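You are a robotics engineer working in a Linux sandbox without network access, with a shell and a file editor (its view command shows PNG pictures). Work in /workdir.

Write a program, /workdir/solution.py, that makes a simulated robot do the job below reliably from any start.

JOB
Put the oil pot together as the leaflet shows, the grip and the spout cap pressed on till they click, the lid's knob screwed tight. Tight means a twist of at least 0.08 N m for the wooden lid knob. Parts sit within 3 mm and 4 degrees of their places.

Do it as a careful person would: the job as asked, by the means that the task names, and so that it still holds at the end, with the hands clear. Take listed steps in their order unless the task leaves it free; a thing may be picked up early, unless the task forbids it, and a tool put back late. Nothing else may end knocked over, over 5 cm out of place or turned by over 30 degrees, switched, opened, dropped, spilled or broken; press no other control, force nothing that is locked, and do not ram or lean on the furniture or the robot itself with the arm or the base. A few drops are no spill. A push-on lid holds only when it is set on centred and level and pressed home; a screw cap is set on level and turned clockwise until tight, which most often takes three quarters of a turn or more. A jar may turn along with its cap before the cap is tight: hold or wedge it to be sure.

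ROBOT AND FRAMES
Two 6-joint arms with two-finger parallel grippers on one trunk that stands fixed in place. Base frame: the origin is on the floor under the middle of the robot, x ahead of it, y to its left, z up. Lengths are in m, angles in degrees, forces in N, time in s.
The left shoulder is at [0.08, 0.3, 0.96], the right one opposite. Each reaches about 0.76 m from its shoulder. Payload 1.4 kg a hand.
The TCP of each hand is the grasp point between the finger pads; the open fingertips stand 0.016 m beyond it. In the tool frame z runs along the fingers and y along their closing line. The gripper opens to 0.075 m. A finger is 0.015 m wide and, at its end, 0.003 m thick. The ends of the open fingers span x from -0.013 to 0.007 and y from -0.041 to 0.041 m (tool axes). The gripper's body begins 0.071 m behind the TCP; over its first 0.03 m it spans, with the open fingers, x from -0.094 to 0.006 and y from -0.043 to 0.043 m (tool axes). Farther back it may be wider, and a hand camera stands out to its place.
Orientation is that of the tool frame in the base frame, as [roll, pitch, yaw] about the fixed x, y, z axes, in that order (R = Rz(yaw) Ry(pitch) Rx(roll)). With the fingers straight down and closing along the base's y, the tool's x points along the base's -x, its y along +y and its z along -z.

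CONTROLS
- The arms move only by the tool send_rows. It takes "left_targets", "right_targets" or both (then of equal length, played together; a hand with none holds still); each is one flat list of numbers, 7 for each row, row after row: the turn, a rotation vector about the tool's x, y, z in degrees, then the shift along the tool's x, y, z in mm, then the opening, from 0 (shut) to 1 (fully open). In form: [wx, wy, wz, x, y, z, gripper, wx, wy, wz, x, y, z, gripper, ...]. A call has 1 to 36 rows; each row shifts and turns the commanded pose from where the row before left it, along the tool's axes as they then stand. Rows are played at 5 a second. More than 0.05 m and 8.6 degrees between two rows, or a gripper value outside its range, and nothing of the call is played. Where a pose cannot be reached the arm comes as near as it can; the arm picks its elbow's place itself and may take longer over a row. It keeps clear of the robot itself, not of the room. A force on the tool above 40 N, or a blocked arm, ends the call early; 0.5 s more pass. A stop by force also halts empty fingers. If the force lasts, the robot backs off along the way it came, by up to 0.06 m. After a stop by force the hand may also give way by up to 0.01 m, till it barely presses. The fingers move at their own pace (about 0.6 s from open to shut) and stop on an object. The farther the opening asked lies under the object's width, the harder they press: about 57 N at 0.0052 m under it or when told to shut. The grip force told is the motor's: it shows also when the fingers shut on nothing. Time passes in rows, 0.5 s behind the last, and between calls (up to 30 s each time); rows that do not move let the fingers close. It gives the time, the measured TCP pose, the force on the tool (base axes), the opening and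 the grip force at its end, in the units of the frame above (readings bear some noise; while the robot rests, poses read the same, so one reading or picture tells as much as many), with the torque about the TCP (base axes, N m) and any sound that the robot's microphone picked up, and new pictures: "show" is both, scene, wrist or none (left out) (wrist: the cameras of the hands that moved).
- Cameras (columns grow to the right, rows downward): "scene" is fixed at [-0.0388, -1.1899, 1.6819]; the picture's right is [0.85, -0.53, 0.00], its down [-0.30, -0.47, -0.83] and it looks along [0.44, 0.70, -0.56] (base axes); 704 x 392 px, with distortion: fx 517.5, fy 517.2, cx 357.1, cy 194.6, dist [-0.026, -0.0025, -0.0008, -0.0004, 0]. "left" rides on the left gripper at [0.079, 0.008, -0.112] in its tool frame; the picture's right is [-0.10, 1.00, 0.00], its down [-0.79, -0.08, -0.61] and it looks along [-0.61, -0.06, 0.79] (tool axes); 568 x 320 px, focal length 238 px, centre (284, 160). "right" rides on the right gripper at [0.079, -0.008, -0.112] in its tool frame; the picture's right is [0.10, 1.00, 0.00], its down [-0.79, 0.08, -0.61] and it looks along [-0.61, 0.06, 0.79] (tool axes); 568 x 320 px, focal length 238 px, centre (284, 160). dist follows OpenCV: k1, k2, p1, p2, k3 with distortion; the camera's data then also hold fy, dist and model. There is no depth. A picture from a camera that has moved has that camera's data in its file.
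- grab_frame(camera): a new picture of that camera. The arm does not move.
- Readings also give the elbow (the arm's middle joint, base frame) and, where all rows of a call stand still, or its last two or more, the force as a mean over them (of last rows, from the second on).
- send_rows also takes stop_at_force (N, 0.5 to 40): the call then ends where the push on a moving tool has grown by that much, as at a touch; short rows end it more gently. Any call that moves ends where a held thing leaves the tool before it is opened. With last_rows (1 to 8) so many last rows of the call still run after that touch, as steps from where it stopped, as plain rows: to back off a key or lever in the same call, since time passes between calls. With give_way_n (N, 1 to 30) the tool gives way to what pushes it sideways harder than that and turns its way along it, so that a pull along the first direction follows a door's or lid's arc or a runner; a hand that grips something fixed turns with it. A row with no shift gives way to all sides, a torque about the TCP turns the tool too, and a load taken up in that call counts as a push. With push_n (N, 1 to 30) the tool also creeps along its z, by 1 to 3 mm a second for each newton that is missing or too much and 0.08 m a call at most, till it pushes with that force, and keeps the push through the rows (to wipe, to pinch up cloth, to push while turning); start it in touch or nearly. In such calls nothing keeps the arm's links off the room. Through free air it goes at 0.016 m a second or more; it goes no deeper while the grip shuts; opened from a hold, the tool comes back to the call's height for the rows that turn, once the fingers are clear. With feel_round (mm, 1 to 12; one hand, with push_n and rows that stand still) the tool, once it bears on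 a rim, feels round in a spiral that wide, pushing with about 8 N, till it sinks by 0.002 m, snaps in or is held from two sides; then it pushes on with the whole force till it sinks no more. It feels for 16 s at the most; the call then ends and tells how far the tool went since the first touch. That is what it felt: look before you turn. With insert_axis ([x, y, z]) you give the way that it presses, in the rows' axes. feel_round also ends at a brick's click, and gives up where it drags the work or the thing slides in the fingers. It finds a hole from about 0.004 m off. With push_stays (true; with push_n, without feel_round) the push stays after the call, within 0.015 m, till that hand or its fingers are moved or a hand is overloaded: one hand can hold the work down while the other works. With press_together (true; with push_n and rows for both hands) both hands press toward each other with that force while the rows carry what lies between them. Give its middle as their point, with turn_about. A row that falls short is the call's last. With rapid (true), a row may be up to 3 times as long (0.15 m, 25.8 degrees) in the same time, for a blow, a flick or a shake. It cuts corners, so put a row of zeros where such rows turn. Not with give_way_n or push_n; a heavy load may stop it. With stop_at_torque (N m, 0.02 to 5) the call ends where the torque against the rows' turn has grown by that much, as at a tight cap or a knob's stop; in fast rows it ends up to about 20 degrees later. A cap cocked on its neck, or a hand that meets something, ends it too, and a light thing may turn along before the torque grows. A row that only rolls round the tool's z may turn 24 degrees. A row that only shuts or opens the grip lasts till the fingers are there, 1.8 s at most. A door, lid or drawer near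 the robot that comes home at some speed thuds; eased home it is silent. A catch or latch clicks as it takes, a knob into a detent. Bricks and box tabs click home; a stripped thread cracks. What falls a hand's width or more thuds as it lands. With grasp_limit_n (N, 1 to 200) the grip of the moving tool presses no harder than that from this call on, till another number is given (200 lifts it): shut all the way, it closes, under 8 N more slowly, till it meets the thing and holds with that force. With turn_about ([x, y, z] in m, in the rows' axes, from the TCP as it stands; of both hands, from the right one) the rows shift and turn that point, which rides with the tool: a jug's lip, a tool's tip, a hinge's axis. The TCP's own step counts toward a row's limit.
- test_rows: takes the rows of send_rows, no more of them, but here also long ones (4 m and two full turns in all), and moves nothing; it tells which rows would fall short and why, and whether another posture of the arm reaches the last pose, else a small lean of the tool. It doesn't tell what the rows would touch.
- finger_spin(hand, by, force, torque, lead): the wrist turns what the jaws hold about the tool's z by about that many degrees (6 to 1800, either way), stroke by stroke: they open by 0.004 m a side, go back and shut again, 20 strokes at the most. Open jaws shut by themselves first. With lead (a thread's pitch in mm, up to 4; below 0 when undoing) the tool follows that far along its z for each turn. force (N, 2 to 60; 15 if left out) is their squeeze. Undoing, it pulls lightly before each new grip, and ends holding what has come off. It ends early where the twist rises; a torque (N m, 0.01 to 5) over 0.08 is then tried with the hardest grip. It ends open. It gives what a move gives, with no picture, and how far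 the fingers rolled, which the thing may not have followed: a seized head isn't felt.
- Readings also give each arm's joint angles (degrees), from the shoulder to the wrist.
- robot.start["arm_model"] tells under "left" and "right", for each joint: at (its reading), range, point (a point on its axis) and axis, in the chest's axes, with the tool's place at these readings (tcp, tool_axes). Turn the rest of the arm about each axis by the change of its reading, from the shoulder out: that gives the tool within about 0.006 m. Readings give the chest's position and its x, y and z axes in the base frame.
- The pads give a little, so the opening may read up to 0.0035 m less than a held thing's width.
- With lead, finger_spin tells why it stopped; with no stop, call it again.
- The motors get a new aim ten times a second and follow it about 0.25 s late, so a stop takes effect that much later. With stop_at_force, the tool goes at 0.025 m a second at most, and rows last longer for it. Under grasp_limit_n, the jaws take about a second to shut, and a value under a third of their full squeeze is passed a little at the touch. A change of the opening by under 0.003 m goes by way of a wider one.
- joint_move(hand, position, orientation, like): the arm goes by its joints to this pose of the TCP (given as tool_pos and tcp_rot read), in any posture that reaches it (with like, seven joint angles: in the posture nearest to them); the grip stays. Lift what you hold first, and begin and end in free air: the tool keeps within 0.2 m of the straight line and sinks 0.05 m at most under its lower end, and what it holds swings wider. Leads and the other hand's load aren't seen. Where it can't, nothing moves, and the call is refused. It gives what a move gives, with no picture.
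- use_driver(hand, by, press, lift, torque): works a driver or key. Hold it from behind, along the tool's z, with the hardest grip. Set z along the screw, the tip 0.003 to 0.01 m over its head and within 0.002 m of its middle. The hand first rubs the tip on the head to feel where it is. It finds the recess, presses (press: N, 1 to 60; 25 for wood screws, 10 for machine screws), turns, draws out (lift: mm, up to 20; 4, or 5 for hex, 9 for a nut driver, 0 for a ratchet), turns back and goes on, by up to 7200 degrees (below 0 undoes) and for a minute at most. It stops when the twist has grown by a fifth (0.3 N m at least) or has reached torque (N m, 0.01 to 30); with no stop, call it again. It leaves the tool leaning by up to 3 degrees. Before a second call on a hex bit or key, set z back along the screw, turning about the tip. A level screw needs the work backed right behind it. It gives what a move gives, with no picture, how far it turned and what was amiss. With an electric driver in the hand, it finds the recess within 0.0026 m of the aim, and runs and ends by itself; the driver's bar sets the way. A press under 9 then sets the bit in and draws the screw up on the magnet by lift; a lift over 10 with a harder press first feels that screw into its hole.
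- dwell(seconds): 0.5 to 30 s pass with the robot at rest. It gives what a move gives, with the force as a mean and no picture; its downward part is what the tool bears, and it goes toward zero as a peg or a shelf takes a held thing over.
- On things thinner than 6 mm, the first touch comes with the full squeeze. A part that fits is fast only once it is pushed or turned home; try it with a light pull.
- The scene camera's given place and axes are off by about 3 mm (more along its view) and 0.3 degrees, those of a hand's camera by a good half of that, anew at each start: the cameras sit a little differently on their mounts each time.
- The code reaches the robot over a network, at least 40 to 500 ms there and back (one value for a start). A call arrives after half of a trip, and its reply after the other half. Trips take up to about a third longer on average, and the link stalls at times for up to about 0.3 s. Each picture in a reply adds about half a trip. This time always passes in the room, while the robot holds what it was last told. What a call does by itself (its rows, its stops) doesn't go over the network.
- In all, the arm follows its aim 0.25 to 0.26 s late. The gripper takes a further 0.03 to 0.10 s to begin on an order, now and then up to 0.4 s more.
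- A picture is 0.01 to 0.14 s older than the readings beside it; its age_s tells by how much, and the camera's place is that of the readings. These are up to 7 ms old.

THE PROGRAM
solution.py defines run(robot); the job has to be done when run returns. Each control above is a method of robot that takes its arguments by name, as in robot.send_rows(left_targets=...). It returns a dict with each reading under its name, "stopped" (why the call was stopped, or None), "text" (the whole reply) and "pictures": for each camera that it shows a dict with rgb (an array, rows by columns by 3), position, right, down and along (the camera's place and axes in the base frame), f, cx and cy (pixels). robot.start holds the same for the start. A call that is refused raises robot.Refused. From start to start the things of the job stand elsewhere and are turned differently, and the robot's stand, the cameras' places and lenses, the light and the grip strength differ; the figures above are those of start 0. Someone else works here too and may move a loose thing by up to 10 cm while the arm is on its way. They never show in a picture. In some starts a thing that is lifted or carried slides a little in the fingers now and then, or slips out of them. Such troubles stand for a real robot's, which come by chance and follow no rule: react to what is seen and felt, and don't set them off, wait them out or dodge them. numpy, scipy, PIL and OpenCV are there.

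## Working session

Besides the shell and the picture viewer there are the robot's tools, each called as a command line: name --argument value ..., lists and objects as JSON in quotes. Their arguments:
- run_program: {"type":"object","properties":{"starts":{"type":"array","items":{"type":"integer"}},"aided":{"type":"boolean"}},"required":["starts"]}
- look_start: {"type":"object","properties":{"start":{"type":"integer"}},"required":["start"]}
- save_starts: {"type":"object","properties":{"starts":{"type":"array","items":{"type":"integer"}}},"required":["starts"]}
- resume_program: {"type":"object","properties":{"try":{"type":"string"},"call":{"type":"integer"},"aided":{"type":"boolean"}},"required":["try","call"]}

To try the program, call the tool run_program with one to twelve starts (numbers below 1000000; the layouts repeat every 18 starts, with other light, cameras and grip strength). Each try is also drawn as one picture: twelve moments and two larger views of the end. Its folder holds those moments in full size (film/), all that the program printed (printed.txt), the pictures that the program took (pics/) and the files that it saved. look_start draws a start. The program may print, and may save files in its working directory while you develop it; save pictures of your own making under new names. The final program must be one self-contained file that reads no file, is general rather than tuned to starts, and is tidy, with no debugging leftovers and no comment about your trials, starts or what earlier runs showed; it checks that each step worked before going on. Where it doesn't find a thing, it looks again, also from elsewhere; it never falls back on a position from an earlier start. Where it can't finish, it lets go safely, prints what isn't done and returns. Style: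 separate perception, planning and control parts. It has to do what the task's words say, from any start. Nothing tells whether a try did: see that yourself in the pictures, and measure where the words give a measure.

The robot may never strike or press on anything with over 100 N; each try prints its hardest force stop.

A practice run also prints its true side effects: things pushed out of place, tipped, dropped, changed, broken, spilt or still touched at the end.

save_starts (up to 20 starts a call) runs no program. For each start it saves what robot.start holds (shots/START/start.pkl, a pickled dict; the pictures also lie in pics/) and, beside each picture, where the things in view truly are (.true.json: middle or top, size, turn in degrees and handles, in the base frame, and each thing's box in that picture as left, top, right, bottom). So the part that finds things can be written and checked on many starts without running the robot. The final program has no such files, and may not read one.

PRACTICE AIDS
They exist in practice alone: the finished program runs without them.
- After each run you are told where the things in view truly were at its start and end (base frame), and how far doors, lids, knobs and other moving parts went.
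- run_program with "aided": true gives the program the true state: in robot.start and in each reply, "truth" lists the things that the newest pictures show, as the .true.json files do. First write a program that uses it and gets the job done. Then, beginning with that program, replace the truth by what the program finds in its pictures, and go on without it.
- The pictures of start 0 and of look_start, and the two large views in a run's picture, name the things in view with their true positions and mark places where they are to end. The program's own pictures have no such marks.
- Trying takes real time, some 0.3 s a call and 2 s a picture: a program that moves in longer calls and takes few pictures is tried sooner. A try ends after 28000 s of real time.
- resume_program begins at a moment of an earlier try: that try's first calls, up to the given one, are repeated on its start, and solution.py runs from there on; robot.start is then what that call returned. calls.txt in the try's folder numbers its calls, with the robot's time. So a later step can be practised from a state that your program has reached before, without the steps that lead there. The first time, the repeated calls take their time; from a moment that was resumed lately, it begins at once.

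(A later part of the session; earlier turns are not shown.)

View /workdir/runs/031_start241/film.png

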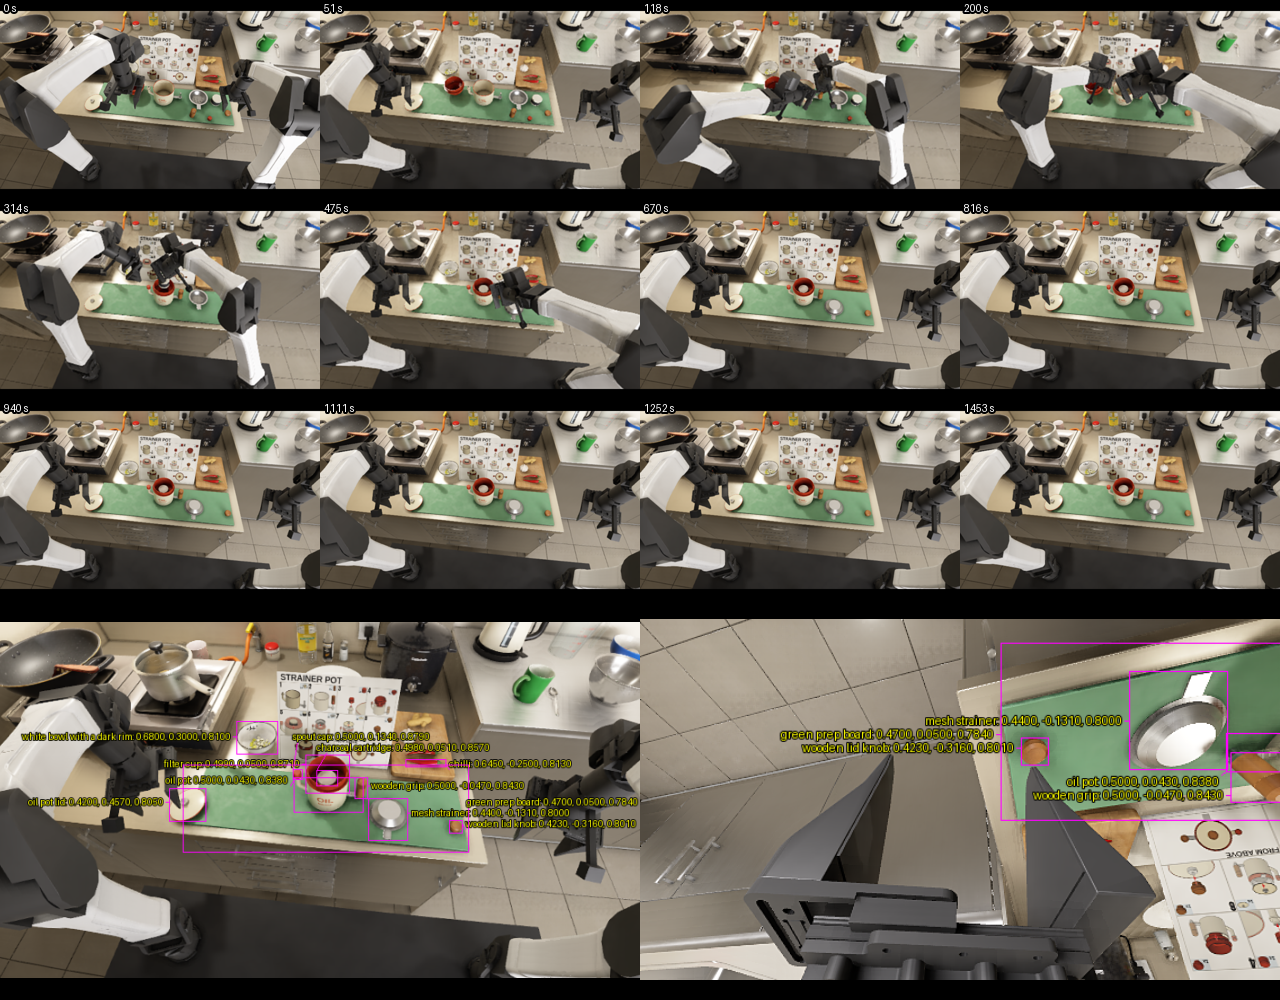

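```bash
cd /workdir && cat src/h_lookout.py src/i_job.py
```

```text
# ======================================================================================
# Control: looking
# ======================================================================================

class Lookout:
    """Moves the cameras about till the scene knows where a part is."""

    def __init__(self, robot, scene, arms):
        self.robot, self.scene, self.arms = robot, scene, arms

    def picture(self, camera):
        if camera in HANDS:
            picture = self.arms[camera].picture()
        else:
            picture = self.robot.grab_frame(camera=camera)["pictures"][camera]
        for arm in self.arms.values():
            name = self.scene.held_by(arm.hand)
            if name and not arm.holds(name):
                raise Setback(f"the {name} has slipped out of the fingers")
        return self.scene.add_view(camera, picture)

    def look(self, camera):
        return self.scene.study(self.picture(camera))

    def park(self, hand):
        """Takes an empty hand out of the way."""
        arm, pose = self.arms[hand], rest_pose(self.scene.chains[hand])
        if length(arm.error(pose)[:3]) > 0.03 and not self.scene.held_by(hand):
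            arm.travel(pose)

    def view_from(self, hand, target, distance, preference):
        """Brings the hand's camera to a view of the target. Tells whether there was one."""
        arm, space = self.arms[hand], Space(self.scene, hand)
        opening = arm.reading.opening if self.scene.held_by(hand) else FULL_OPENING
        for tool in itertools.islice(space.viewpoints(target, distance, opening, preference), 3):
            if space.route(tool, opening) is not None:
                arm.travel(tool, None if self.scene.held_by(hand) else opening)
                return True
        return False

    def watch(self, hand, target):
        """Sets the other hand's camera to see the target past this hand's fingers. Gives the cameras that watch it."""
        own = np.arctan2(*self.scene.pose(hand)[1::-1, 0])

        def preference(heading, lean):
            return 6 * (abs(np.cos(heading - own)) - 0.55) ** 2 + 2 * abs(lean - 35 * DEG)

        return [hand, other_hand(hand)][:1 + self.view_from(other_hand(hand), target, 0.24, preference)]

    def close_views(self, target):
        """Takes pictures of the target from one side after another."""
        scene = self.scene
        for hand in sorted(HANDS, key=lambda hand: bool(scene.held_by(hand)) + length(scene.chains[hand].base - target)):
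            bearing = scene.chains[hand].bearing(target)
            for turn, slant, distance in ((0, 15, 0.18), (55, 25, 0.17), (-55, 25, 0.17)):
                def preference(heading, lean):
                    return 2 * abs(heading - bearing - turn * DEG) + 2 * abs(lean - slant * DEG)

                self.park(other_hand(hand))
                if self.view_from(hand, target, distance, preference):
                    yield self.picture(hand)

    def wide_views(self):
        """Takes pictures of the whole worktop, one after another."""
        for hand in HANDS:
            self.park(hand)
        yield self.picture("scene")
        for hand, arm in self.arms.items():
            if not self.scene.held_by(hand):
                for pose in survey_poses(self.scene, hand):
                    if Space(self.scene, hand).route(pose, FULL_OPENING) is not None:
                        arm.travel(pose, FULL_OPENING)
                        yield self.picture(hand)
                self.park(hand)

    def survey(self):
        """Raises the hands, and finds the board and as many of the parts as show."""
        scene, views = self.scene, []
        for arm in self.arms.values():
            if arm.pose[2, 3] < 0.95:
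                arm.follow([shifted(arm.pose, [-0.02, 0, 0.96 - arm.pose[2, 3]])], rest=0)
        for view in self.wide_views():
            views.append(view)
            scene.find_board()
        if scene.board is None:
            raise Setback("the board is not in sight")
        for view in views:
            scene.study(view)
            scene.search_missing(view, 15, 0.7)
        scene.study(views[0])
        scene.find_board()
        for steepest, view in itertools.product((15, 180), views[1:]):
            scene.search_missing(view, steepest, 0.55)
        for name in list(scene.unsure):
            scene.unsure[name] = scene.views.index(views[0])
            scene.make_sure(name)
        return True

    def seek(self, name):
        """Looks for a missing part: first where it last was, then all over the worktop."""
        scene = self.scene
        last = scene.pose(name) if name in scene.local else scene.dropped.get(name)
        spots = [] if last is None else [scene.floor(last[:3, 3])]
        if spots and name == "pot":
            spots = [apply(last, UP * SHAPES[name].height)]
        elif spots and scene.is_over_seat(name, last):
            spots.insert(0, self.top_of(name))
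        close = [itertools.islice(self.close_views(spot), 3) for spot in spots]
        first = len(scene.views)
        for view in itertools.chain(*close, self.wide_views()):
            scene.study(view)
            if (not scene.is_missing(name) or scene.search_seat(view, name)
                    or scene.search(view, name, scene.worktop(name), 180)):
                return
        if not any(scene.search(view, name, scene.worktop(name), 180, 0.4) for view in scene.views[first:]):
            scene.decoys.clear()
            raise Setback(f"the {name} is not in sight")

    def locate(self, name):
        """Makes sure where the part is, and how it stands or lies."""
        scene = self.scene
        if scene.is_missing(name):
            self.seek(name)
        views = self.close_views(scene.middle(name))
        while not scene.make_sure(name):
            view = next(views, None)
            if view is not None:
                scene.study(view)
            if view is None or scene.is_missing(name):
                scene.disbelieve(name)
                raise Setback(f"the {name} cannot be made out")

    def locate_around(self, name):
        """Makes sure of the part and of what stands near it."""
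        self.locate(name)
        for part in self.scene.neighbours(name):
            if part in self.scene.unsure:
                with contextlib.suppress(Setback):
                    self.locate(part)

    def top_of(self, name):
        """Where to look to see the part on the pot, and the strainer's tab with it."""
        aside = 0.035 if name in ("strainer", "lid") else 0.0
        height = SHAPES[name].height * (0.3 if name == "lid" else 1)
        return apply(self.scene.pose("pot"), foot_on_pot(name) + [0, -aside, height])

    def inspect(self, name, count=2):
        """Measures anew how the part sits on the pot. Gives the verdicts of up to so many pictures that showed it."""
        studies = map(self.scene.study, itertools.islice(self.close_views(self.top_of(name)), count + 2))
        return list(itertools.islice((verdicts for verdicts in studies if verdicts.get(name)), count))

    def inspect_top(self):
        """Measures anew which way the strainer's tab points and, once the lid is on, how that sits."""
        scene, first = self.scene, len(self.scene.views)
        if scene.root("lid") == "pot":
            pot_seen = any(verdicts.get(name) for verdicts in self.inspect("lid", 4) for name in CLICKING)
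            seen = pot_seen and scene.find_tab(scene.views[first:])
        else:
            seen = self.inspect("strainer")
        if not seen:
            scene.doubt("pot")
            raise Setback("the top of the pot cannot be made out")


# ======================================================================================
# Control: the job
# ======================================================================================

class Job:
    """The steps of the leaflet. Each step's method does one move and tells whether the step is then done."""

    ATTEMPTS = 16

    def __init__(self, robot):
        self.troubles = (Setback, robot.Refused)
        self.scene = Scene({hand: Chain(robot.start, hand) for hand in HANDS})
        self.scene.note(robot.start)
        self.arms = {hand: Arm(robot, self.scene, hand) for hand in HANDS}
        self.lookout = Lookout(robot, self.scene, self.arms)
        self.slides = []  # the parts that have been shifted where they sit
        self.screwed = 0.0  # how far the knob has turned freely
        self.chances = 0  # how often the held part may yet fail to go on before it is gripped anew

    # Taking

    def check_unmoved(self, name, before, verdicts):
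        """Gives up the move unless the part is still about where it was."""
        scene = self.scene
        step = pose_to_step(inverse(before) @ scene.pose(name)) * [1, 1, 1, 0.05, 0.05, 0.05]
        gone = scene.stack_verdict(name, verdicts) is False or scene.is_missing(name)
        if gone or length(step) > 0.012 or scene.root(name) in scene.unsure:
            scene.doubt(name)
            raise Setback(f"the {name} is not where it was")

    def reach_round(self, name, stop, carry):
        """Brings the open fingers round the part, looking at it on the way. Gives the arm."""
        if carry.hand is None:
            for part in self.scene.neighbours(name):
                self.scene.doubt(part)
            raise Setback(f"neither hand can get at the {name}")
        scene, arm = self.scene, self.arms[carry.hand]
        self.lookout.park(other_hand(arm.hand))
        arm.travel(raised(stop.pose @ carry.pick, stop.rise), stop.opening)
        overlap = apply(stop.pose, SHAPES[name].skin())[:, 2].max() - apply(stop.pose @ carry.pick, TIP_CORNERS)[:, 2].min()
        clear = min(overlap + 0.012, stop.rise)
        for heights in ([clear], [clear, 0.012]):
            self.check_unmoved(name, stop.pose, self.lookout.look(arm.hand))
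            tool = scene.pose(name) @ carry.pick
            arm.follow([raised(tool, height) for height in heights], stride=0.012)
        if arm.sink(tool) > 2 * MM:  # a finger has met something beside the part
            arm.ease()
            arm.settle(raised(tool, 0.009), attempts=4)
            arm.set_fingers(PINCHES[name].width + 2 * TIGHT_PLAY)
            arm.sink(tool)
        arm.ease()
        arm.settle(tool, 1.2 * MM, 2 * MM, 4)
        if length(arm.error(tool)[:3]) > 5 * MM:
            scene.doubt(name)
            raise Setback(f"the fingers do not get round the {name}")
        return arm

    def grasp(self, name, stop, carry):
        """Shuts the fingers on the part. Gives the arm, and the part's pose in the hand as the pads square it."""
        arm = self.reach_round(name, stop, carry)
        arm.pinch(name)
        error = pose_to_step(inverse(arm.pose) @ self.scene.pose(name) @ carry.pick)
        return arm, step_to_pose(error * [1, 0, 1, 0, 1, 0]) @ inverse(carry.pick)

    def take(self, name):
        stop, carry = plan_taking(self.scene, name)
        arm, hold = self.grasp(name, stop, carry)
        self.scene.pick_up(name, arm.hand, hold)
        self.chances = 3
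        arm.rise(stop.rise)
        self.lookout.look(arm.hand)

    # Putting

    def approach(self, name, stop):
        """Carries the held part to over the stop. Gives the turn that it has there about its own axis."""
        arm = self.arms[self.scene.carrier[name]]
        tool = stop.best((arm.hand, 0))[1]
        self.lookout.park(other_hand(arm.hand))
        arm.travel(raised(stop.pose @ tool, stop.rise))
        self.scene.slacken(name)
        return upright((0, 0, 0), yaw_of(tool @ self.scene.local[name]))

    def put_down(self, name, pose):
        """Sets the held part on the board."""
        scene, arm = self.scene, self.arms[self.scene.carrier[name]]
        if pose is None:
            raise Setback(f"the {name} cannot be put down as it is held")
        spin = self.approach(name, Stop(scene, name, pose, LIFT, RELEASE, holding(scene, name)))
        self.lookout.look(arm.hand)
        tool = pose @ spin @ inverse(scene.local[name])
        arm.follow([raised(tool, 0.012)], stride=0.012)
        if arm.sink(raised(tool, -MM)) > 7 * MM:
            raise Setback(f"something is under the {name}")
        scene.leave_on_board(name)
        arm.release(name, LIFT)
        self.lookout.look(arm.hand)

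    def line_up(self, name, stop):
        """Holds the part just over its seat. Gives the tool's pose with the part home, and the cameras that watch."""
        scene, arm, seat = self.scene, self.arms[self.scene.carrier[name]], SEATS[name]
        pot = scene.pose("pot")
        spin = self.approach(name, stop)
        scene.loosen("pot", spread(1, 0, 0, 0.5))
        self.check_unmoved("pot", pot, self.lookout.look(arm.hand))
        cameras = self.lookout.watch(arm.hand, raised(seat_pose(scene, name), seat.depth)[:3, 3])
        for watching in (cameras[1:], cameras):
            for camera in watching:
                self.lookout.look(camera)
            self.check_unmoved("pot", pot, {})
            tool = seat_pose(scene, name) @ spin @ inverse(scene.local[name])
            if length(arm.error(raised(tool, seat.depth + 0.008))[:3]) > 0.012:
                arm.follow([raised(tool, seat.depth + 0.010)], stride=0.012)
            arm.settle(raised(tool, seat.depth + 0.006), 0.8 * MM, 2.5 * MM)
            scene.slacken(name, 0.3)
        return tool, cameras

    def press_on(self, arm, name, tool):
        """Slides the part onto its post, and presses harder and harder till it clicks.

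        The push slants toward the pot's foot and against any drift, so that the pot neither tips nor swivels.
        """
        if arm.sink(raised(tool, -4 * MM)) > 0.012 and not arm.clicked:
            raise Setback(f"the {name} does not go on")
        touching, point = arm.reading.pose, self.scene.pose(name)[:3, 3]
        slant = -UP - 0.3 * np.sign(SEATS[name].foot[0]) * self.scene.pose("pot")[:3, 0]
        self.chances = 0  # if it does not click, the push may have cocked it between the pads
        for force in (3, 4.5, 6, 7.5, 9, 10.5, 12, 13.5, 15):
            back = arm.error(tool)[:3]
            if arm.clicked or back[2] > 7 * MM or length(back[:2]) > 0.011:  # any farther, the pot is giving way
                break
            arm.move([arm.pressing(touching, point, slant * force + back * [400, 400, 0])], stride=0.01)
        if not arm.clicked:
            raise Setback(f"the {name} did not click")

    def lower_in(self, arm, name, tool):
        """Lowers the part into its seat, or as far as there is room to open the fingers."""
        space, opening = Space(self.scene, arm.hand, [name]), PINCHES[name].width + 2 * RELEASE
        heights = np.arange(22 if name == "cartridge" else 0) * MM
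        short = max((height for height in heights if space.gap(raised(tool, height), opening) < 2 * MM), default=0)
        tool = raised(tool, 0.8 * MM if name in LOOSE else short)  # pressing would push what has play aside
        if arm.sink(tool) > SEATS[name].proud:
            raise Setback(f"the {name} does not go in")
        if name in LOOSE:
            arm.settle(tool, attempts=4)

    def put_on(self, name, stop):
        scene, arm = self.scene, self.arms[self.scene.carrier[name]]
        tool, cameras = self.line_up(name, stop)
        self.chances -= 1
        try:
            (self.press_on if name in CLICKING else self.lower_in)(arm, name, tool)
        except Setback:
            if not arm.clicked:
                scene.loosen("pot", spread(3, 0, 0, 4))
                arm.ease()
                arm.rise(max(arm.error(tool)[2] + SEATS[name].depth, 0) + 0.018)
                raise
        scene.leave_on_pot(name)
        arm.release(name, max(SEATS[name].depth + arm.error(tool)[2], 0.03))
        if not any([self.lookout.look(camera).get(name) for camera in cameras] + [arm.clicked]):
            if not self.lookout.inspect(name):
                scene.lose(name)

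    def is_seated(self, name):
        scene = self.scene
        if scene.root(name) != "pot":
            return False
        if name in CLICKING:
            return any(arm.clicked for arm in self.arms.values())
        return (scene.local[name][2, 3] - SEATS[name].foot[2] < SEATS[name].proud
                and tilt_of(scene.local[name]) < (3.5 if name in LOOSE else 8) * DEG)

    # Shifting

    def slide(self, name):
        """Sets a part straight where it sits, pinching its handle. Tells whether a hand could get at that."""
        scene, handle = self.scene, HANDLES[name]
        stop = Stop(scene, handle, scene.pose(handle), 0.03, PINCHES[handle].play)
        carry = plan_carry(handle, stop, stop)
        if carry.hand is None:
            return False
        arm, hold = self.grasp(handle, stop, carry)
        try:
            tool = scene.pose("pot") @ plan_straightening(scene, name) @ inverse(hold)
            way = (arm.error(tool)[:3] / 2 + (scene.pose("pot") - scene.pose("strainer"))[:3, 3]) * [1, 1, 0]
            beyond = shifted(tool, way / length(way) * 1.5 * MM * (name == "lid"))  # takes the strainer along
            arm.nudge(0.9 * arm.error(beyond), stride=0.004)
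            for goal in (beyond, tool):
                arm.settle(goal, 0.6 * MM)
        finally:
            scene.leave_shifted(name, arm.pose @ hold)
            arm.release(handle, stop.rise)
        return True

    def push_tab(self):
        """Turns the strainer straight by pushing its tab with one fingertip. Tells whether a hand could get at it."""
        scene = self.scene
        way = -np.sign(scene.misfit("strainer")[5])
        hand, touch = plan_push(scene, way)
        if hand is None:
            return False
        arm, start = self.arms[hand], shifted(touch, [-way * RUN_UP, 0, 0])
        self.lookout.park(other_hand(hand))
        arm.travel(raised(scene.pose("strainer") @ start, 0.025), FULL_OPENING)
        self.lookout.look(hand)
        arm.settle(raised(scene.pose("strainer") @ start, 0.016), 1.5 * MM, 3 * MM)
        if arm.sink(scene.pose("strainer") @ start) > 3 * MM:
            raise Setback("the finger does not get beside the strainer's tab")
        straight = scene.pose("pot") @ frame(foot_on_pot("strainer") + [way * 1.5 * MM, 0, 0])  # it shifts by its play
        arm.nudge(0.8 * arm.error(straight @ touch), stride=0.003)
        arm.settle(straight @ touch, MM, 2.5 * MM, 4)
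        scene.leave_shifted("strainer", straight)
        arm.nudge(arm.error(straight @ start))
        arm.rise(0.025)
        return True

    # Screwing

    def stroke(self, arm, middle, angle, force, pace, **options):
        """Grips the knob anew and turns it, pressing the lid down so that it holds still. Tells whether it stopped."""
        scene = self.scene
        axis = seat_pose(scene, "knob")[:3, 3]
        start = turned(shifted(middle, axis + UP * 2 * MM), axis, angle / 2)
        back = wrapped(yaw_of(arm.pose @ inverse(start)))
        arm.set_fingers(PINCHES["knob"].width + 2 * PINCHES["knob"].play)
        turns = np.linspace(back, 0, int(abs(back) / (7.5 * DEG)) + 2)[1:]
        arm.follow([turned(start, axis, turn) for turn in turns], rest=1)
        arm.settle(start, 1.2 * MM, 2 * MM, 3)
        arm.pinch("knob")
        scene.stir()
        scene.loosen("pot", spread(0.4, 0, 0, 0.4))
        self.lookout.look(arm.hand)
        axis = scene.pose("knob")[:3, 3]
        inward = np.clip(2 * (scene.pose("pot")[:3, 3] - axis), -5 * MM, 5 * MM) * [1, 1, 0]
        return arm.twist(axis, angle, inward, force, pace, **options)

    def screw(self):
        """Turns the knob till it is snug, and gives it the last twist. Tells whether it is tight."""
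        scene = self.scene
        hand, middle, sweep = plan_strokes(scene)
        if hand is None:
            raise Setback("neither hand can turn the knob")
        stop = Stop(scene, "knob", scene.pose("knob"), 0.03, PINCHES["knob"].play)
        arm = self.reach_round("knob", stop, Carry(0, hand, inverse(stop.pose) @ shifted(middle, stop.pose[:3, 3])))
        try:
            for _ in range(round(1440 * DEG / sweep)):
                if not self.stroke(arm, middle, sweep, 7, 5 * DEG, stop_at_torque=SNUG_TWIST):
                    self.screwed += sweep
                elif (self.screwed > 180 * DEG  # a knob that stops sooner is cocked rather than snug
                      and self.stroke(arm, middle, 40 * DEG, 7, 2.5 * DEG, stop_at_torque=SNUG_TWIST)):
                    self.stroke(arm, middle, 26 * DEG, 11, 2 * DEG)
                    if self.stroke(arm, middle, 20 * DEG, 11, 1.5 * DEG, stop_at_torque=TIGHT_TWIST):
                        return True
            return False
        finally:
            scene.stir()
            scene.loosen("pot", spread(1.5, 0, 0, 1.5))
            arm.release("knob", stop.rise)

    # The steps

    def mount(self, name):
        scene = self.scene
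        self.lookout.locate_around("pot")
        self.lookout.locate_around(name)
        if scene.root(name) == "pot" and not self.is_seated(name):
            scene.loosen(name, spread(2, 2, 2, 0))
            self.lookout.inspect(name, 3)
        if self.is_seated(name):
            return name != "strainer" or self.square_up(0.7, "strainer")
        if scene.carrier[name] not in HANDS:
            self.take(name)
            self.lookout.locate("pot")
        holds = holding(scene, name)
        stop = seat_stop(scene, name, holds)
        if self.chances and plan_carry(name, stop, stop).hand:
            self.put_on(name, stop)
        else:
            self.chances = 1
            self.put_down(name, plan_relay(scene, name, None, holds)[1])
            scene.unsure.setdefault(name, len(scene.views) - 1)
        return False

    def tighten(self):
        return self.mount("knob") and self.screw()

    def square_up(self, share, *names):
        """Straightens a part that is off by over this share of what the job allows; each time the share grows."""
        scene = self.scene
        self.lookout.locate("pot")
        self.lookout.inspect_top()
        for name in names:
            off = scene.offset(name) > min(share + 0.1 * self.slides.count(name), 1)
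            if off and (self.slide(name) or name == "strainer" and self.push_tab()):
                self.slides.append(name)
                return False
        return all(scene.offset(name) < 1 for name in names)

    def withdraw(self):
        """Sets down what is still held, and takes the hands clear."""
        for hand in HANDS:
            name = self.scene.held_by(hand)
            if name:
                self.put_down(name, plan_aside(self.scene, name))
        for hand in HANDS:
            self.lookout.park(hand)
        return True

    def recover(self):
        """After a setback: notes what has slipped out of the fingers, and backs the hands off."""
        for arm in self.arms.values():
            name = self.scene.held_by(arm.hand)
            self.scene.mishaps[arm.hand].append(arm.reading.joints)
            with contextlib.suppress(*self.troubles):
                if name in CLICKING and arm.clicked:
                    self.scene.leave_on_pot(name)
                    arm.release(name, SEATS[name].depth)
                elif name and not arm.holds(name):
                    self.scene.lose(name)
                arm.back_off()

    def attempt(self, step):
        """Repeats the step, recovering from setbacks, till it is done. Tells whether it is."""
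        for arm in self.arms.values():
            arm.clicked = False
            self.scene.mishaps[arm.hand].clear()
        for _ in range(self.ATTEMPTS):
            try:
                if step():
                    return True
            except self.troubles as trouble:
                print(f"Setback: {trouble}.")
                self.recover()
        return False

    def run(self):
        steps = [("find the parts", self.lookout.survey)]
        steps += [(f"put the {name} on", functools.partial(self.mount, name)) for name in SEATS]
        steps += [("screw the knob tight", self.tighten),
                  ("set the strainer and the lid straight", functools.partial(self.square_up, 0.55, "strainer", "lid"))]
        while steps and self.attempt(steps[0][1]):
            print(f"Done: {steps.pop(0)[0]}.")
        if not self.attempt(self.withdraw):
            steps.append(("take the hands clear", None))
        print("Not done: " + "; ".join(text for text, _ in steps) + "." if steps else "The oil pot is put together.")


def run(robot):
    Job(robot).run()
```

```bash
cd /workdir && cat src/e_scene.py
```

```text
# Tilts (degrees) at which parts rest other than upright: tipped over the board's edge, or lying.
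TILTS = {"lid": (9,), "cartridge": (13, 90), "grip": (90,), "cap": (90, 180), "knob": (64, 90, 180), "cup": (60,)}
SQUAT = ("cap", "knob")  # these look much alike however they lie


def resting(name, tilt, heading):
    """The part's pose, over the point under its middle, when it rests leaning toward the heading."""
    axes = rotation(UP * heading) @ rotation([0, tilt, 0])
    middle = axes[:2, 2] * SHAPES[name].height / 2
    return frame(-np.r_[middle, (SHAPES[name].skin() @ axes[2]).min()], axes)


def resting_ways(name, steepest=180):
    tilts = [tilt for tilt in (0, *TILTS.get(name, ())) if tilt <= steepest]
    return [resting(name, tilt * DEG, heading * DEG) for tilt in tilts
            for heading in range(0, 360, 360 if tilt % 180 == 0 else 60 if tilt < 20 else 15 if name == "grip" else 30)]


class Scene(Estimate):
    """Finds the board and the parts in pictures, and keeps track of them."""

    GATE = 70
    TILE = 0.07

    def __init__(self, chains):
        super().__init__(chains)
        self.board = None
        self.views = []
        self.unsure = {}  # parts whose turn or lie is open, each with the first picture that may settle it
        self.doubts = {}  # how many pictures in a row did not show each part
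        self.dropped = {}  # where parts left the fingers
        self.decoys = []  # parts, each with a place where something else was taken for it
        self.mishaps = {hand: [] for hand in HANDS}  # the postures in which something went wrong

    def shape(self, name):
        """The part's shape, without its handle or tab for as long as their direction is unknown."""
        return SHAPES[name].body if name in self.unsure else SHAPES[name]

    def middle(self, name):
        return apply(self.pose(name), UP * SHAPES[name].height / 2)

    def root(self, name):
        """The hand that carries the part, or the part at the bottom of its stack."""
        return name if self.carrier.get(name) is None else self.root(self.carrier[name])

    def stack(self, name):
        """The part and all that has been put on it."""
        return [name] + [part for rider, carrier in self.carrier.items() if carrier == name for part in self.stack(rider)]

    def neighbours(self, name):
        """The parts that stand on the worktop near the part, itself included."""
        return [part for part in self.local
                if self.carrier[part] is None and length(self.middle(part) - self.middle(name)) < SHAPES[part].extent + 0.07]

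    def held_by(self, hand):
        return next((name for name, carrier in self.carrier.items() if carrier == hand), None)

    def whole(self, name):
        """The shape of the part's stack."""
        riders = self.stack(name)[1:]
        return SHAPES[name].carrying([(SHAPES[part], foot_on_pot(part) - foot_on_pot(name)) for part in riders])

    def add_view(self, camera, picture):
        last_cast = next((view.cast for view in reversed(self.views) if view.camera == camera), 0.0)
        self.views.append(View(camera, picture, self.readings, last_cast))
        return self.views[-1]

    def setting(self, view):
        """The arms and the backdrop, each with its pose in the camera."""
        pieces = []
        for hand, reading in view.readings.items():
            tool, joints = self.locate(hand, view.readings)[0], self.chains[hand].forward(reading.joints)[2]
            pieces += [apply(tool, piece) for piece in hand_pieces(reading.opening) + [CAMERA + cube(0.022)]]
            pieces += [np.vstack([a + cube(0.03), b + cube(0.03)]) for a, b in zip(joints[:4], joints[1:])]
        room = inverse(self.locate_camera(view)[0])
        return [(Hull(pieces), room), (Backdrop(self.board), room)]

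    def around(self, view, name, setting):
        """All that may hide the part or show behind it."""
        return setting + [(self.shape(part), self.in_view(view, part)[0]) for part in self.local if part != name]

    def apart(self, view, name, setting):
        """The same without the part's own stack."""
        return setting + [(self.shape(part), self.in_view(view, part)[0]) for part in self.local
                          if part not in self.stack(name)]

    def find_board(self):
        """Takes the board's lowest and highest x and y from the green in all pictures."""
        cell, first = 0.005, np.array([0.15, -0.9])
        green = np.zeros((130, 360), np.uint8)
        for view in self.views:
            camera = inverse(self.locate_camera(view)[0])
            cells = np.moveaxis(np.indices(green.shape), 0, -1) * cell + first
            pixels = view.project(apply(camera, np.dstack([cells, np.full(green.shape, BOARD_TOP)])))
            colours = view.colours(pixels)
            green |= view.shows(pixels) & is_green(colours) & (hue(colours) < -0.17)
        green = cv2.morphologyEx(green, cv2.MORPH_OPEN, np.ones((7, 7), np.uint8))
        _, labels, sizes, _ = cv2.connectedComponentsWithStats(green)
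        cells = np.argwhere((labels > 0) & (sizes[labels, cv2.CC_STAT_AREA] > 300))
        if len(cells):
            self.board = np.array([cells.min(0), cells.max(0)]) * cell + first

    def over_board(self, point, margin=0.0):
        return bool(np.all((point[:2] > self.board[0] + margin) & (point[:2] < self.board[1] - margin)))

    def floor(self, point):
        """The point of the worktop under this one; along the board's edge, halfway down to the counter."""
        on_board = (self.over_board(point, 0.015) + self.over_board(point, -0.005)) / 2
        return np.r_[point[:2], COUNTER_TOP + on_board * (BOARD_TOP - COUNTER_TOP)]

    def worktop(self, name):
        """The lowest and highest x and y at which the part may rest."""
        return self.board + [[-0.035, -0.12], [0.05 - SHAPES[name].radius, 0.14]]

    def set_down(self, name, pose, level=20.0):
        """Starts the pose of a part that rests on the worktop afresh."""
        if tilt_of(pose) > 30 * DEG:
            deviation = spread(level, 3, 2, 12)
        elif tilt_of(pose) < DEG and self.over_board(pose[:3, 3], 0.03 if name == "lid" else 0.015):
            deviation = spread(level, 0.2, 0.1, 3)
        else:
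            deviation = spread(level, 4, 6, 3)
        self.place(name, None, pose, adjoint(frame(axes=pose[:3, :3].T)) * deviation)

    def slacken(self, name, scale=1.0):
        """Allows for the held part having slid between the pads or, if it is held off its middle, swung there."""
        in_tool = np.r_[np.array([1.5, 0.3, 1.5]) * MM, np.array([0.4, 2.5 if name in LOOSE else 0.5, 0.4]) * DEG]
        self.loosen(name, adjoint(inverse(self.local[name])) * in_tool * scale)

    def stir(self):
        """Allows for the loose parts on the pot having shifted within their play."""
        for name in LOOSE:
            if self.root(name) == "pot":
                play = spread(0.9, 0.25, 0.15, name == "strainer")
                self.relax(name, frame(SEATS[name].foot), [0.7, 0.7, 0, 0, 0, 1], play)
        if self.root("knob") == "pot":
            self.relax("knob", frame(SEATS["knob"].foot), [0, 0, 1, 0.5, 0.5, 1], spread(0.3, 0.4, 0.5, 0))

    def pick_up(self, name, hand, hold):
        self.place(name, hand, hold, spread(0.4, 0.4, 0.3, 0.3))
        self.slacken(name)
        for record in (self.dropped, self.unsure, self.doubts):
            record.pop(name, None)

    def leave_on_pot(self, name):
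        """Takes a part that is let go to have settled in its seat."""
        yaw = yaw_of(inverse(self.pose(SEATS[name].carrier)) @ self.pose(name)) * (name == "strainer")
        self.stir()
        self.place(name, SEATS[name].carrier, upright(SEATS[name].foot, yaw), spread(1.5, 1.5, 1.5, name == "strainer"))
        self.loosen("pot", spread(2, 0, 0, 1.5))

    def leave_on_board(self, name):
        """Takes a part that is let go to have settled on the board."""
        pose = self.pose(name)
        if tilt_of(pose) < 30 * DEG:
            self.set_down(name, upright(np.r_[pose[:2, 3], BOARD_TOP], yaw_of(pose)), 4)
        else:
            self.set_down(name, pose, 8)
            self.unsure[name], self.dropped[name] = len(self.views), pose

    def leave_shifted(self, name, handle_pose):
        """Takes a part to have slid along with its handle."""
        before = self.pose(HANDLES[name])
        shift, turn = (handle_pose - before)[:3, 3] * [1, 1, 0], yaw_of(handle_pose @ inverse(before))
        pose = shifted(turned(self.pose(name), before[:3, 3], turn), shift)
        self.local[name] = inverse(self.pose(self.carrier[name])) @ pose
        self.stir()
        self.loosen("pot", spread(1.5, 0, 0, 1.5))

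    def lose(self, name):
        self.dropped[name] = self.pose(name)
        self.forget(name)

    def doubt(self, name):
        """Has the part looked at closely before it is handled again."""
        self.doubts[name] = 2
        if self.carrier[name] is None:
            self.unsure.setdefault(name, len(self.views))

    def disbelieve(self, name):
        """Has a part that could not be made out sought afresh."""
        self.doubts[name] = 2
        if name not in self.carrier.values():
            self.decoys.append((name, self.pose(name)[:2, 3]))
            self.forget(name)
            self.unsure.pop(name, None)

    def fit(self, view, name, setting, farthest):
        """Fits the part to the picture near where it is believed to be."""
        pose, twists = self.in_view(view, name)
        middle = apply(pose, UP * SHAPES[name].height / 2)
        if middle[2] < 0.04 or (view.camera in HANDS and length(middle) > 0.55):
            return None
        covariance = twists @ self.covariance @ twists.T
        doubt = np.sqrt(np.trace(covariance[:3, :3]) + np.trace(covariance[3:5, 3:5]) * SHAPES[name].extent ** 2)
        reach = int(np.clip(3 + 3 * doubt * view.focal[0] / middle[2], 4, farthest))
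        covered = self.is_covered(name)
        return fit_shape(view, self.shape(name), pose, 4 * covariance + np.diag(spread(1, 1, 0.5, 0.5) ** 2),
                         self.around(view, name, setting), reach, sure=covered or self.carrier[name] in HANDS,
                         beyond=covered * (SHAPES[name].radius + 4 * MM))

    def confirm(self, view, name, setting, farthest=36):
        """True if the picture shows the part where it should be, False if it plainly does not, else None."""
        fit = self.fit(view, name, setting, farthest)
        if fit is None:
            return None
        coloured, in_sight = colour_share(view, self.shape(name), fit.pose, self.around(view, name, setting))
        enough = fit.count >= (8 if self.carrier[name] in HANDS else 12)
        matches = fit.share > 0.5 and enough and (coloured > 0.6 or in_sight < 0.15)
        if matches and self.fuse(view, name, fit, self.GATE):
            return True
        plain = fit.sought >= 18 and in_sight > 0.35
        return False if plain and (matches or fit.share < 0.4 or coloured < 0.4) else None

    def sightings(self, view, name, setting, region, ways):
        """The likeliest resting poses of the part within the region (lowest and highest x and y), best first."""
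        shape, camera, others = self.whole(name).body, setting[0][1], self.apart(view, name, setting)
        lattice = view.lattice(4)
        depth = cast_all(others, view.rays(lattice.reshape(-1, 2)))[0].reshape(lattice.shape[:2])

        def is_free(pixels):
            cell = np.clip(pixels, 0, view.size - 1).astype(int) // 4
            return view.shows(pixels) & (depth[cell[..., 1], cell[..., 0]] >= Backdrop.DEPTH)

        found, decoys = [], [place for part, place in self.decoys if part == name]
        for x, y in itertools.product(*(np.arange(low + self.TILE / 2, high + self.TILE / 2, self.TILE)
                                        for low, high in region.T)):
            spot = np.array([x, y, BOARD_TOP])
            seen = apply(camera, spot)
            if seen[2] < 0.08 or np.abs(view.project(seen) / view.size - 0.5).max() > 0.75:
                continue
            if view.camera in HANDS and length(seen) > 0.6:
                continue
            count = int(self.TILE / max(1.7 * seen[2] / view.focal[0], 1.5 * MM)) + 1
            steps = ((np.arange(count) + 0.5) / count - 0.5) * self.TILE
            shifts = np.array(list(itertools.product(steps, steps, [0.0])))
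            shifts = shifts[((spot + shifts)[:, :2] < region[1] + self.TILE / count).all(1)]
            for way in ways:
                scores = score_shifts(view, shape, camera @ shifted(way, spot), shifts @ camera[:3, :3].T, is_free)
                pose = shifted(way, spot + shifts[scores.argmax()])
                if scores.max() > 0.3 and all(length(pose[:2, 3] - place) > 0.025 for place in decoys):
                    found.append((scores.max(), pose))
        checked = []
        for _, pose in sorted(found, key=lambda item: -item[0])[:6]:
            loose = adjoint(frame(axes=pose[:3, :3].T)) * spread(10, 3, 3, 8)
            fit = fit_shape(view, shape, camera @ pose, loose @ loose.T, others, 4)
            if fit is not None and fit.count >= 12:
                coloured, in_sight = colour_share(view, shape, fit.pose, others)
                if in_sight > 0.5 and not (name == "strainer" and self.is_lid(view, fit.pose, others)):
                    checked.append((fit.share * coloured - 0.05 * (tilt_of(pose) > DEG), pose))
        return sorted(checked, key=lambda item: -item[0])

    @staticmethod
    def is_lid(view, pose, others):
        """Whether a disc that was taken for the strainer has the lid's red rim."""
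        fit = fit_shape(view, SHAPES["lid"], pose @ frame(UP * 15 * MM), np.diag(spread(5, 5, 5, 1) ** 2), others, 4)
        return fit is not None and fit.share > 0.45

    def search(self, view, name, region, steepest=15, least_score=0.55):
        """Looks for the part on the worktop, tilted by up to so many degrees. Tells whether it was found."""
        if view.camera not in HANDS and name in ("lid", "strainer"):
            return False  # from afar they look alike
        setting = self.setting(view)
        sightings = self.sightings(view, name, setting, region, resting_ways(name, steepest))
        if not sightings or sightings[0][0] < max(least_score, 0.68 * (view.camera not in HANDS)):
            return False
        self.set_down(name, sightings[0][1])
        self.unsure[name], self.doubts[name] = self.views.index(view), 0
        for part in SHAPES:
            if self.root(part) == name and self.is_tracked(part):
                self.confirm(view, part, setting, 5)
        return True

    def search_missing(self, view, steepest, least_score):
        for name in SHAPES:
            if name not in self.local and (steepest < 30 or max(TILTS.get(name, [0])) > 30):
                self.search(view, name, self.worktop(name), steepest, least_score)

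    def is_over_seat(self, name, pose):
        return name in SEATS and length(pose[:2, 3] - apply(self.pose("pot"), foot_on_pot(name))[:2]) < 0.06

    def search_seat(self, view, name):
        """Looks whether a part that was dropped over the pot has fallen into its seat."""
        if name not in self.dropped or not self.is_over_seat(name, self.dropped[name]):
            return False
        seat, setting = SEATS[name], self.setting(view)
        for share in (0, 0.2, 0.4):
            self.place(name, seat.carrier, frame(seat.foot + UP * share * seat.depth), spread(6, 6, 8, 8))
            if self.confirm(view, name, setting):
                self.doubts[name] = 0
                return True
        self.forget(name)
        return False

    def recent_views(self, name, count=7):
        """The pictures since the part was found that show it largest."""
        sizes, farthest = [], 0.27 if name in SQUAT else np.inf
        for view in self.views[self.unsure[name]:]:
            middle = apply(self.in_view(view, name)[0], UP * SHAPES[name].height / 2)
            if middle[2] > 0.05 and length(middle) < farthest and view.shows(view.project(middle)):
                sizes.append((view.focal[0] / length(middle), view))
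        return [view for _, view in sorted(sizes, key=lambda item: -item[0])[:count]]

    def find_turn(self, name, views):
        """Finds which way the pot's handle or the strainer's tab points. Tells whether that is plain."""
        turns = (np.arange(-60, 60, 0.75) if self.carrier[name] else np.arange(0, 360, 3)) * DEG
        scores = np.zeros(len(turns))
        shape = self.whole(name)
        for view in views:
            pose, others = self.in_view(view, name)[0], self.apart(view, name, self.setting(view))
            for i, turn in enumerate(turns):
                edges = visible_edges(view, shape, pose @ upright((0, 0, 0), turn), others, shape.radius + 4 * MM)
                edges = select(edges, view.shows(edges.pixels))
                if len(edges.points):
                    scores[i] += edge_evidence(view, shape, edges)
        best = scores.argmax()
        rival = scores[np.abs(wrapped(turns - turns[best])) > 12 * DEG].max()
        least, ratio, lead = (7, 1.3, 5) if self.carrier[name] else (4, 1.6, 7)
        plain = is_plain(scores[best], rival, ratio, lead) and scores[best] > least
        if plain:
            self.turn(name, turns[best])
            self.loosen(name, spread(0, 0, 0, (turns[1] - turns[0]) / DEG))
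        return plain

    def find_tab(self, views):
        """Measures the strainer under the lid by its tab. Tells whether the pictures show that plainly."""
        if not self.find_turn("strainer", views):
            return False
        self.loosen("strainer", spread(0, 0, 0, 2))
        for view in views:
            fit = self.fit(view, "strainer", self.setting(view), 4)
            if fit and fit.share > 0.5:
                self.fuse(view, "strainer", fit, self.GATE)
        return True

    def find_lie(self, name, views):
        """Finds how a round part stands or lies. Tells whether that is plain."""
        views = [(view, self.setting(view)) for view in views[:3]]
        if not views:
            return False
        spot, trials = self.floor(self.middle(name)), []
        for way in resting_ways(name):
            trial = copy.copy(self)
            trial.mean, trial.covariance, trial.local = self.mean.copy(), self.covariance.copy(), dict(self.local)
            trial.set_down(name, shifted(way, spot), 6)
            for view, setting in views:
                trial.confirm(view, name, setting, 12)
            fits = [fit for fit in (trial.fit(view, name, setting, 2) for view, setting in views) if fit]
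            share = sum(fit.count for fit in fits) / (sum(fit.sought for fit in fits) + 5)
            trials.append((sum(fit.likeness for fit in fits), share, trial))
            if trials[0][1] > 0.85 and name not in self.dropped and name not in SQUAT:
                break
        score, share, best = max(trials, key=lambda item: item[0])
        self.mean, self.covariance, self.local = best.mean, best.covariance, best.local
        rivals = [item[0] for item in trials if tilt_of(inverse(best.pose(name)) @ item[2].pose(name)) > 25 * DEG]
        return share > 0.55 and is_plain(score, max(rivals, default=0), 1.06, 0.1)

    def make_sure(self, name):
        """Tries to settle the turn or the lie of a part that was found. Tells whether it is settled."""
        find = self.find_turn if len(SHAPES[name].plates) else self.find_lie
        if name in self.unsure and find(name, self.recent_views(name)):
            del self.unsure[name]
        return name not in self.unsure

    def is_covered(self, name):
        return name == self.carrier.get("lid")

    def is_tracked(self, name):
        """Whether the part's place is known, and enough of it shows there to be fitted."""
        if name not in self.local or self.is_covered(name):
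            return False
        return not (self.carrier[name] in self.unsure and SEATS[name].foot[0])

    def study(self, view):
        """Checks each known part against the picture, and seeks nearby those that have left their places.

        Gives the verdict on each part.
        """
        setting = self.setting(view)
        verdicts = {name: self.confirm(view, name, setting) for name in SHAPES if self.is_tracked(name)}
        for name in list(verdicts):
            if self.carrier[name] in HANDS and verdicts[name] is False and view.camera in HANDS:
                self.slacken(name, 4)
                verdicts[name] = self.confirm(view, name, setting)
            elif (not self.carrier[name] and self.stack_verdict(name, verdicts) is False
                  and tilt_of(self.pose(name)) < 30 * DEG):
                nearby = self.pose(name)[:2, 3] + np.array([[-0.14], [0.14]])
                verdicts[name] = self.search(view, name, np.clip(nearby, *self.worktop(name)))
        for name in verdicts:
            verdict = self.stack_verdict(name, verdicts)
            if verdict is not None and (verdict or view.camera in HANDS):
                self.doubts[name] = 0 if verdict else self.doubts.get(name, 0) + 1
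        return verdicts

    def stack_verdict(self, name, verdicts):
        """The verdict on the part's stack as a whole."""
        stack = [verdicts.get(part) for part in self.stack(name)]
        return True if True in stack else False if False in stack else None

    def is_missing(self, name):
        """Whether the part was never found or was lost, or pictures have repeatedly failed to show it."""
        return name not in self.local or (self.carrier[name] not in HANDS and self.doubts.get(name, 0) > 1)

    def misfit(self, name):
        """The shift and turn (pot's axes) by which the part is off its place."""
        return pose_to_step(inverse(self.pose("pot") @ frame(foot_on_pot(name))) @ self.pose(name))

    def offset(self, name):
        """How far the strainer is turned, or the lid or its seat shifted, as a share of what the job allows."""
        if name == "strainer":
            return abs(self.misfit(name)[5]) / ALLOWED_TURN
        return max(length(self.misfit(part)[:2]) for part in (name, self.carrier[name])) / ALLOWED_SHIFT


def is_plain(score, rival, ratio, lead):
    return score > max(ratio * rival, rival + lead)
```

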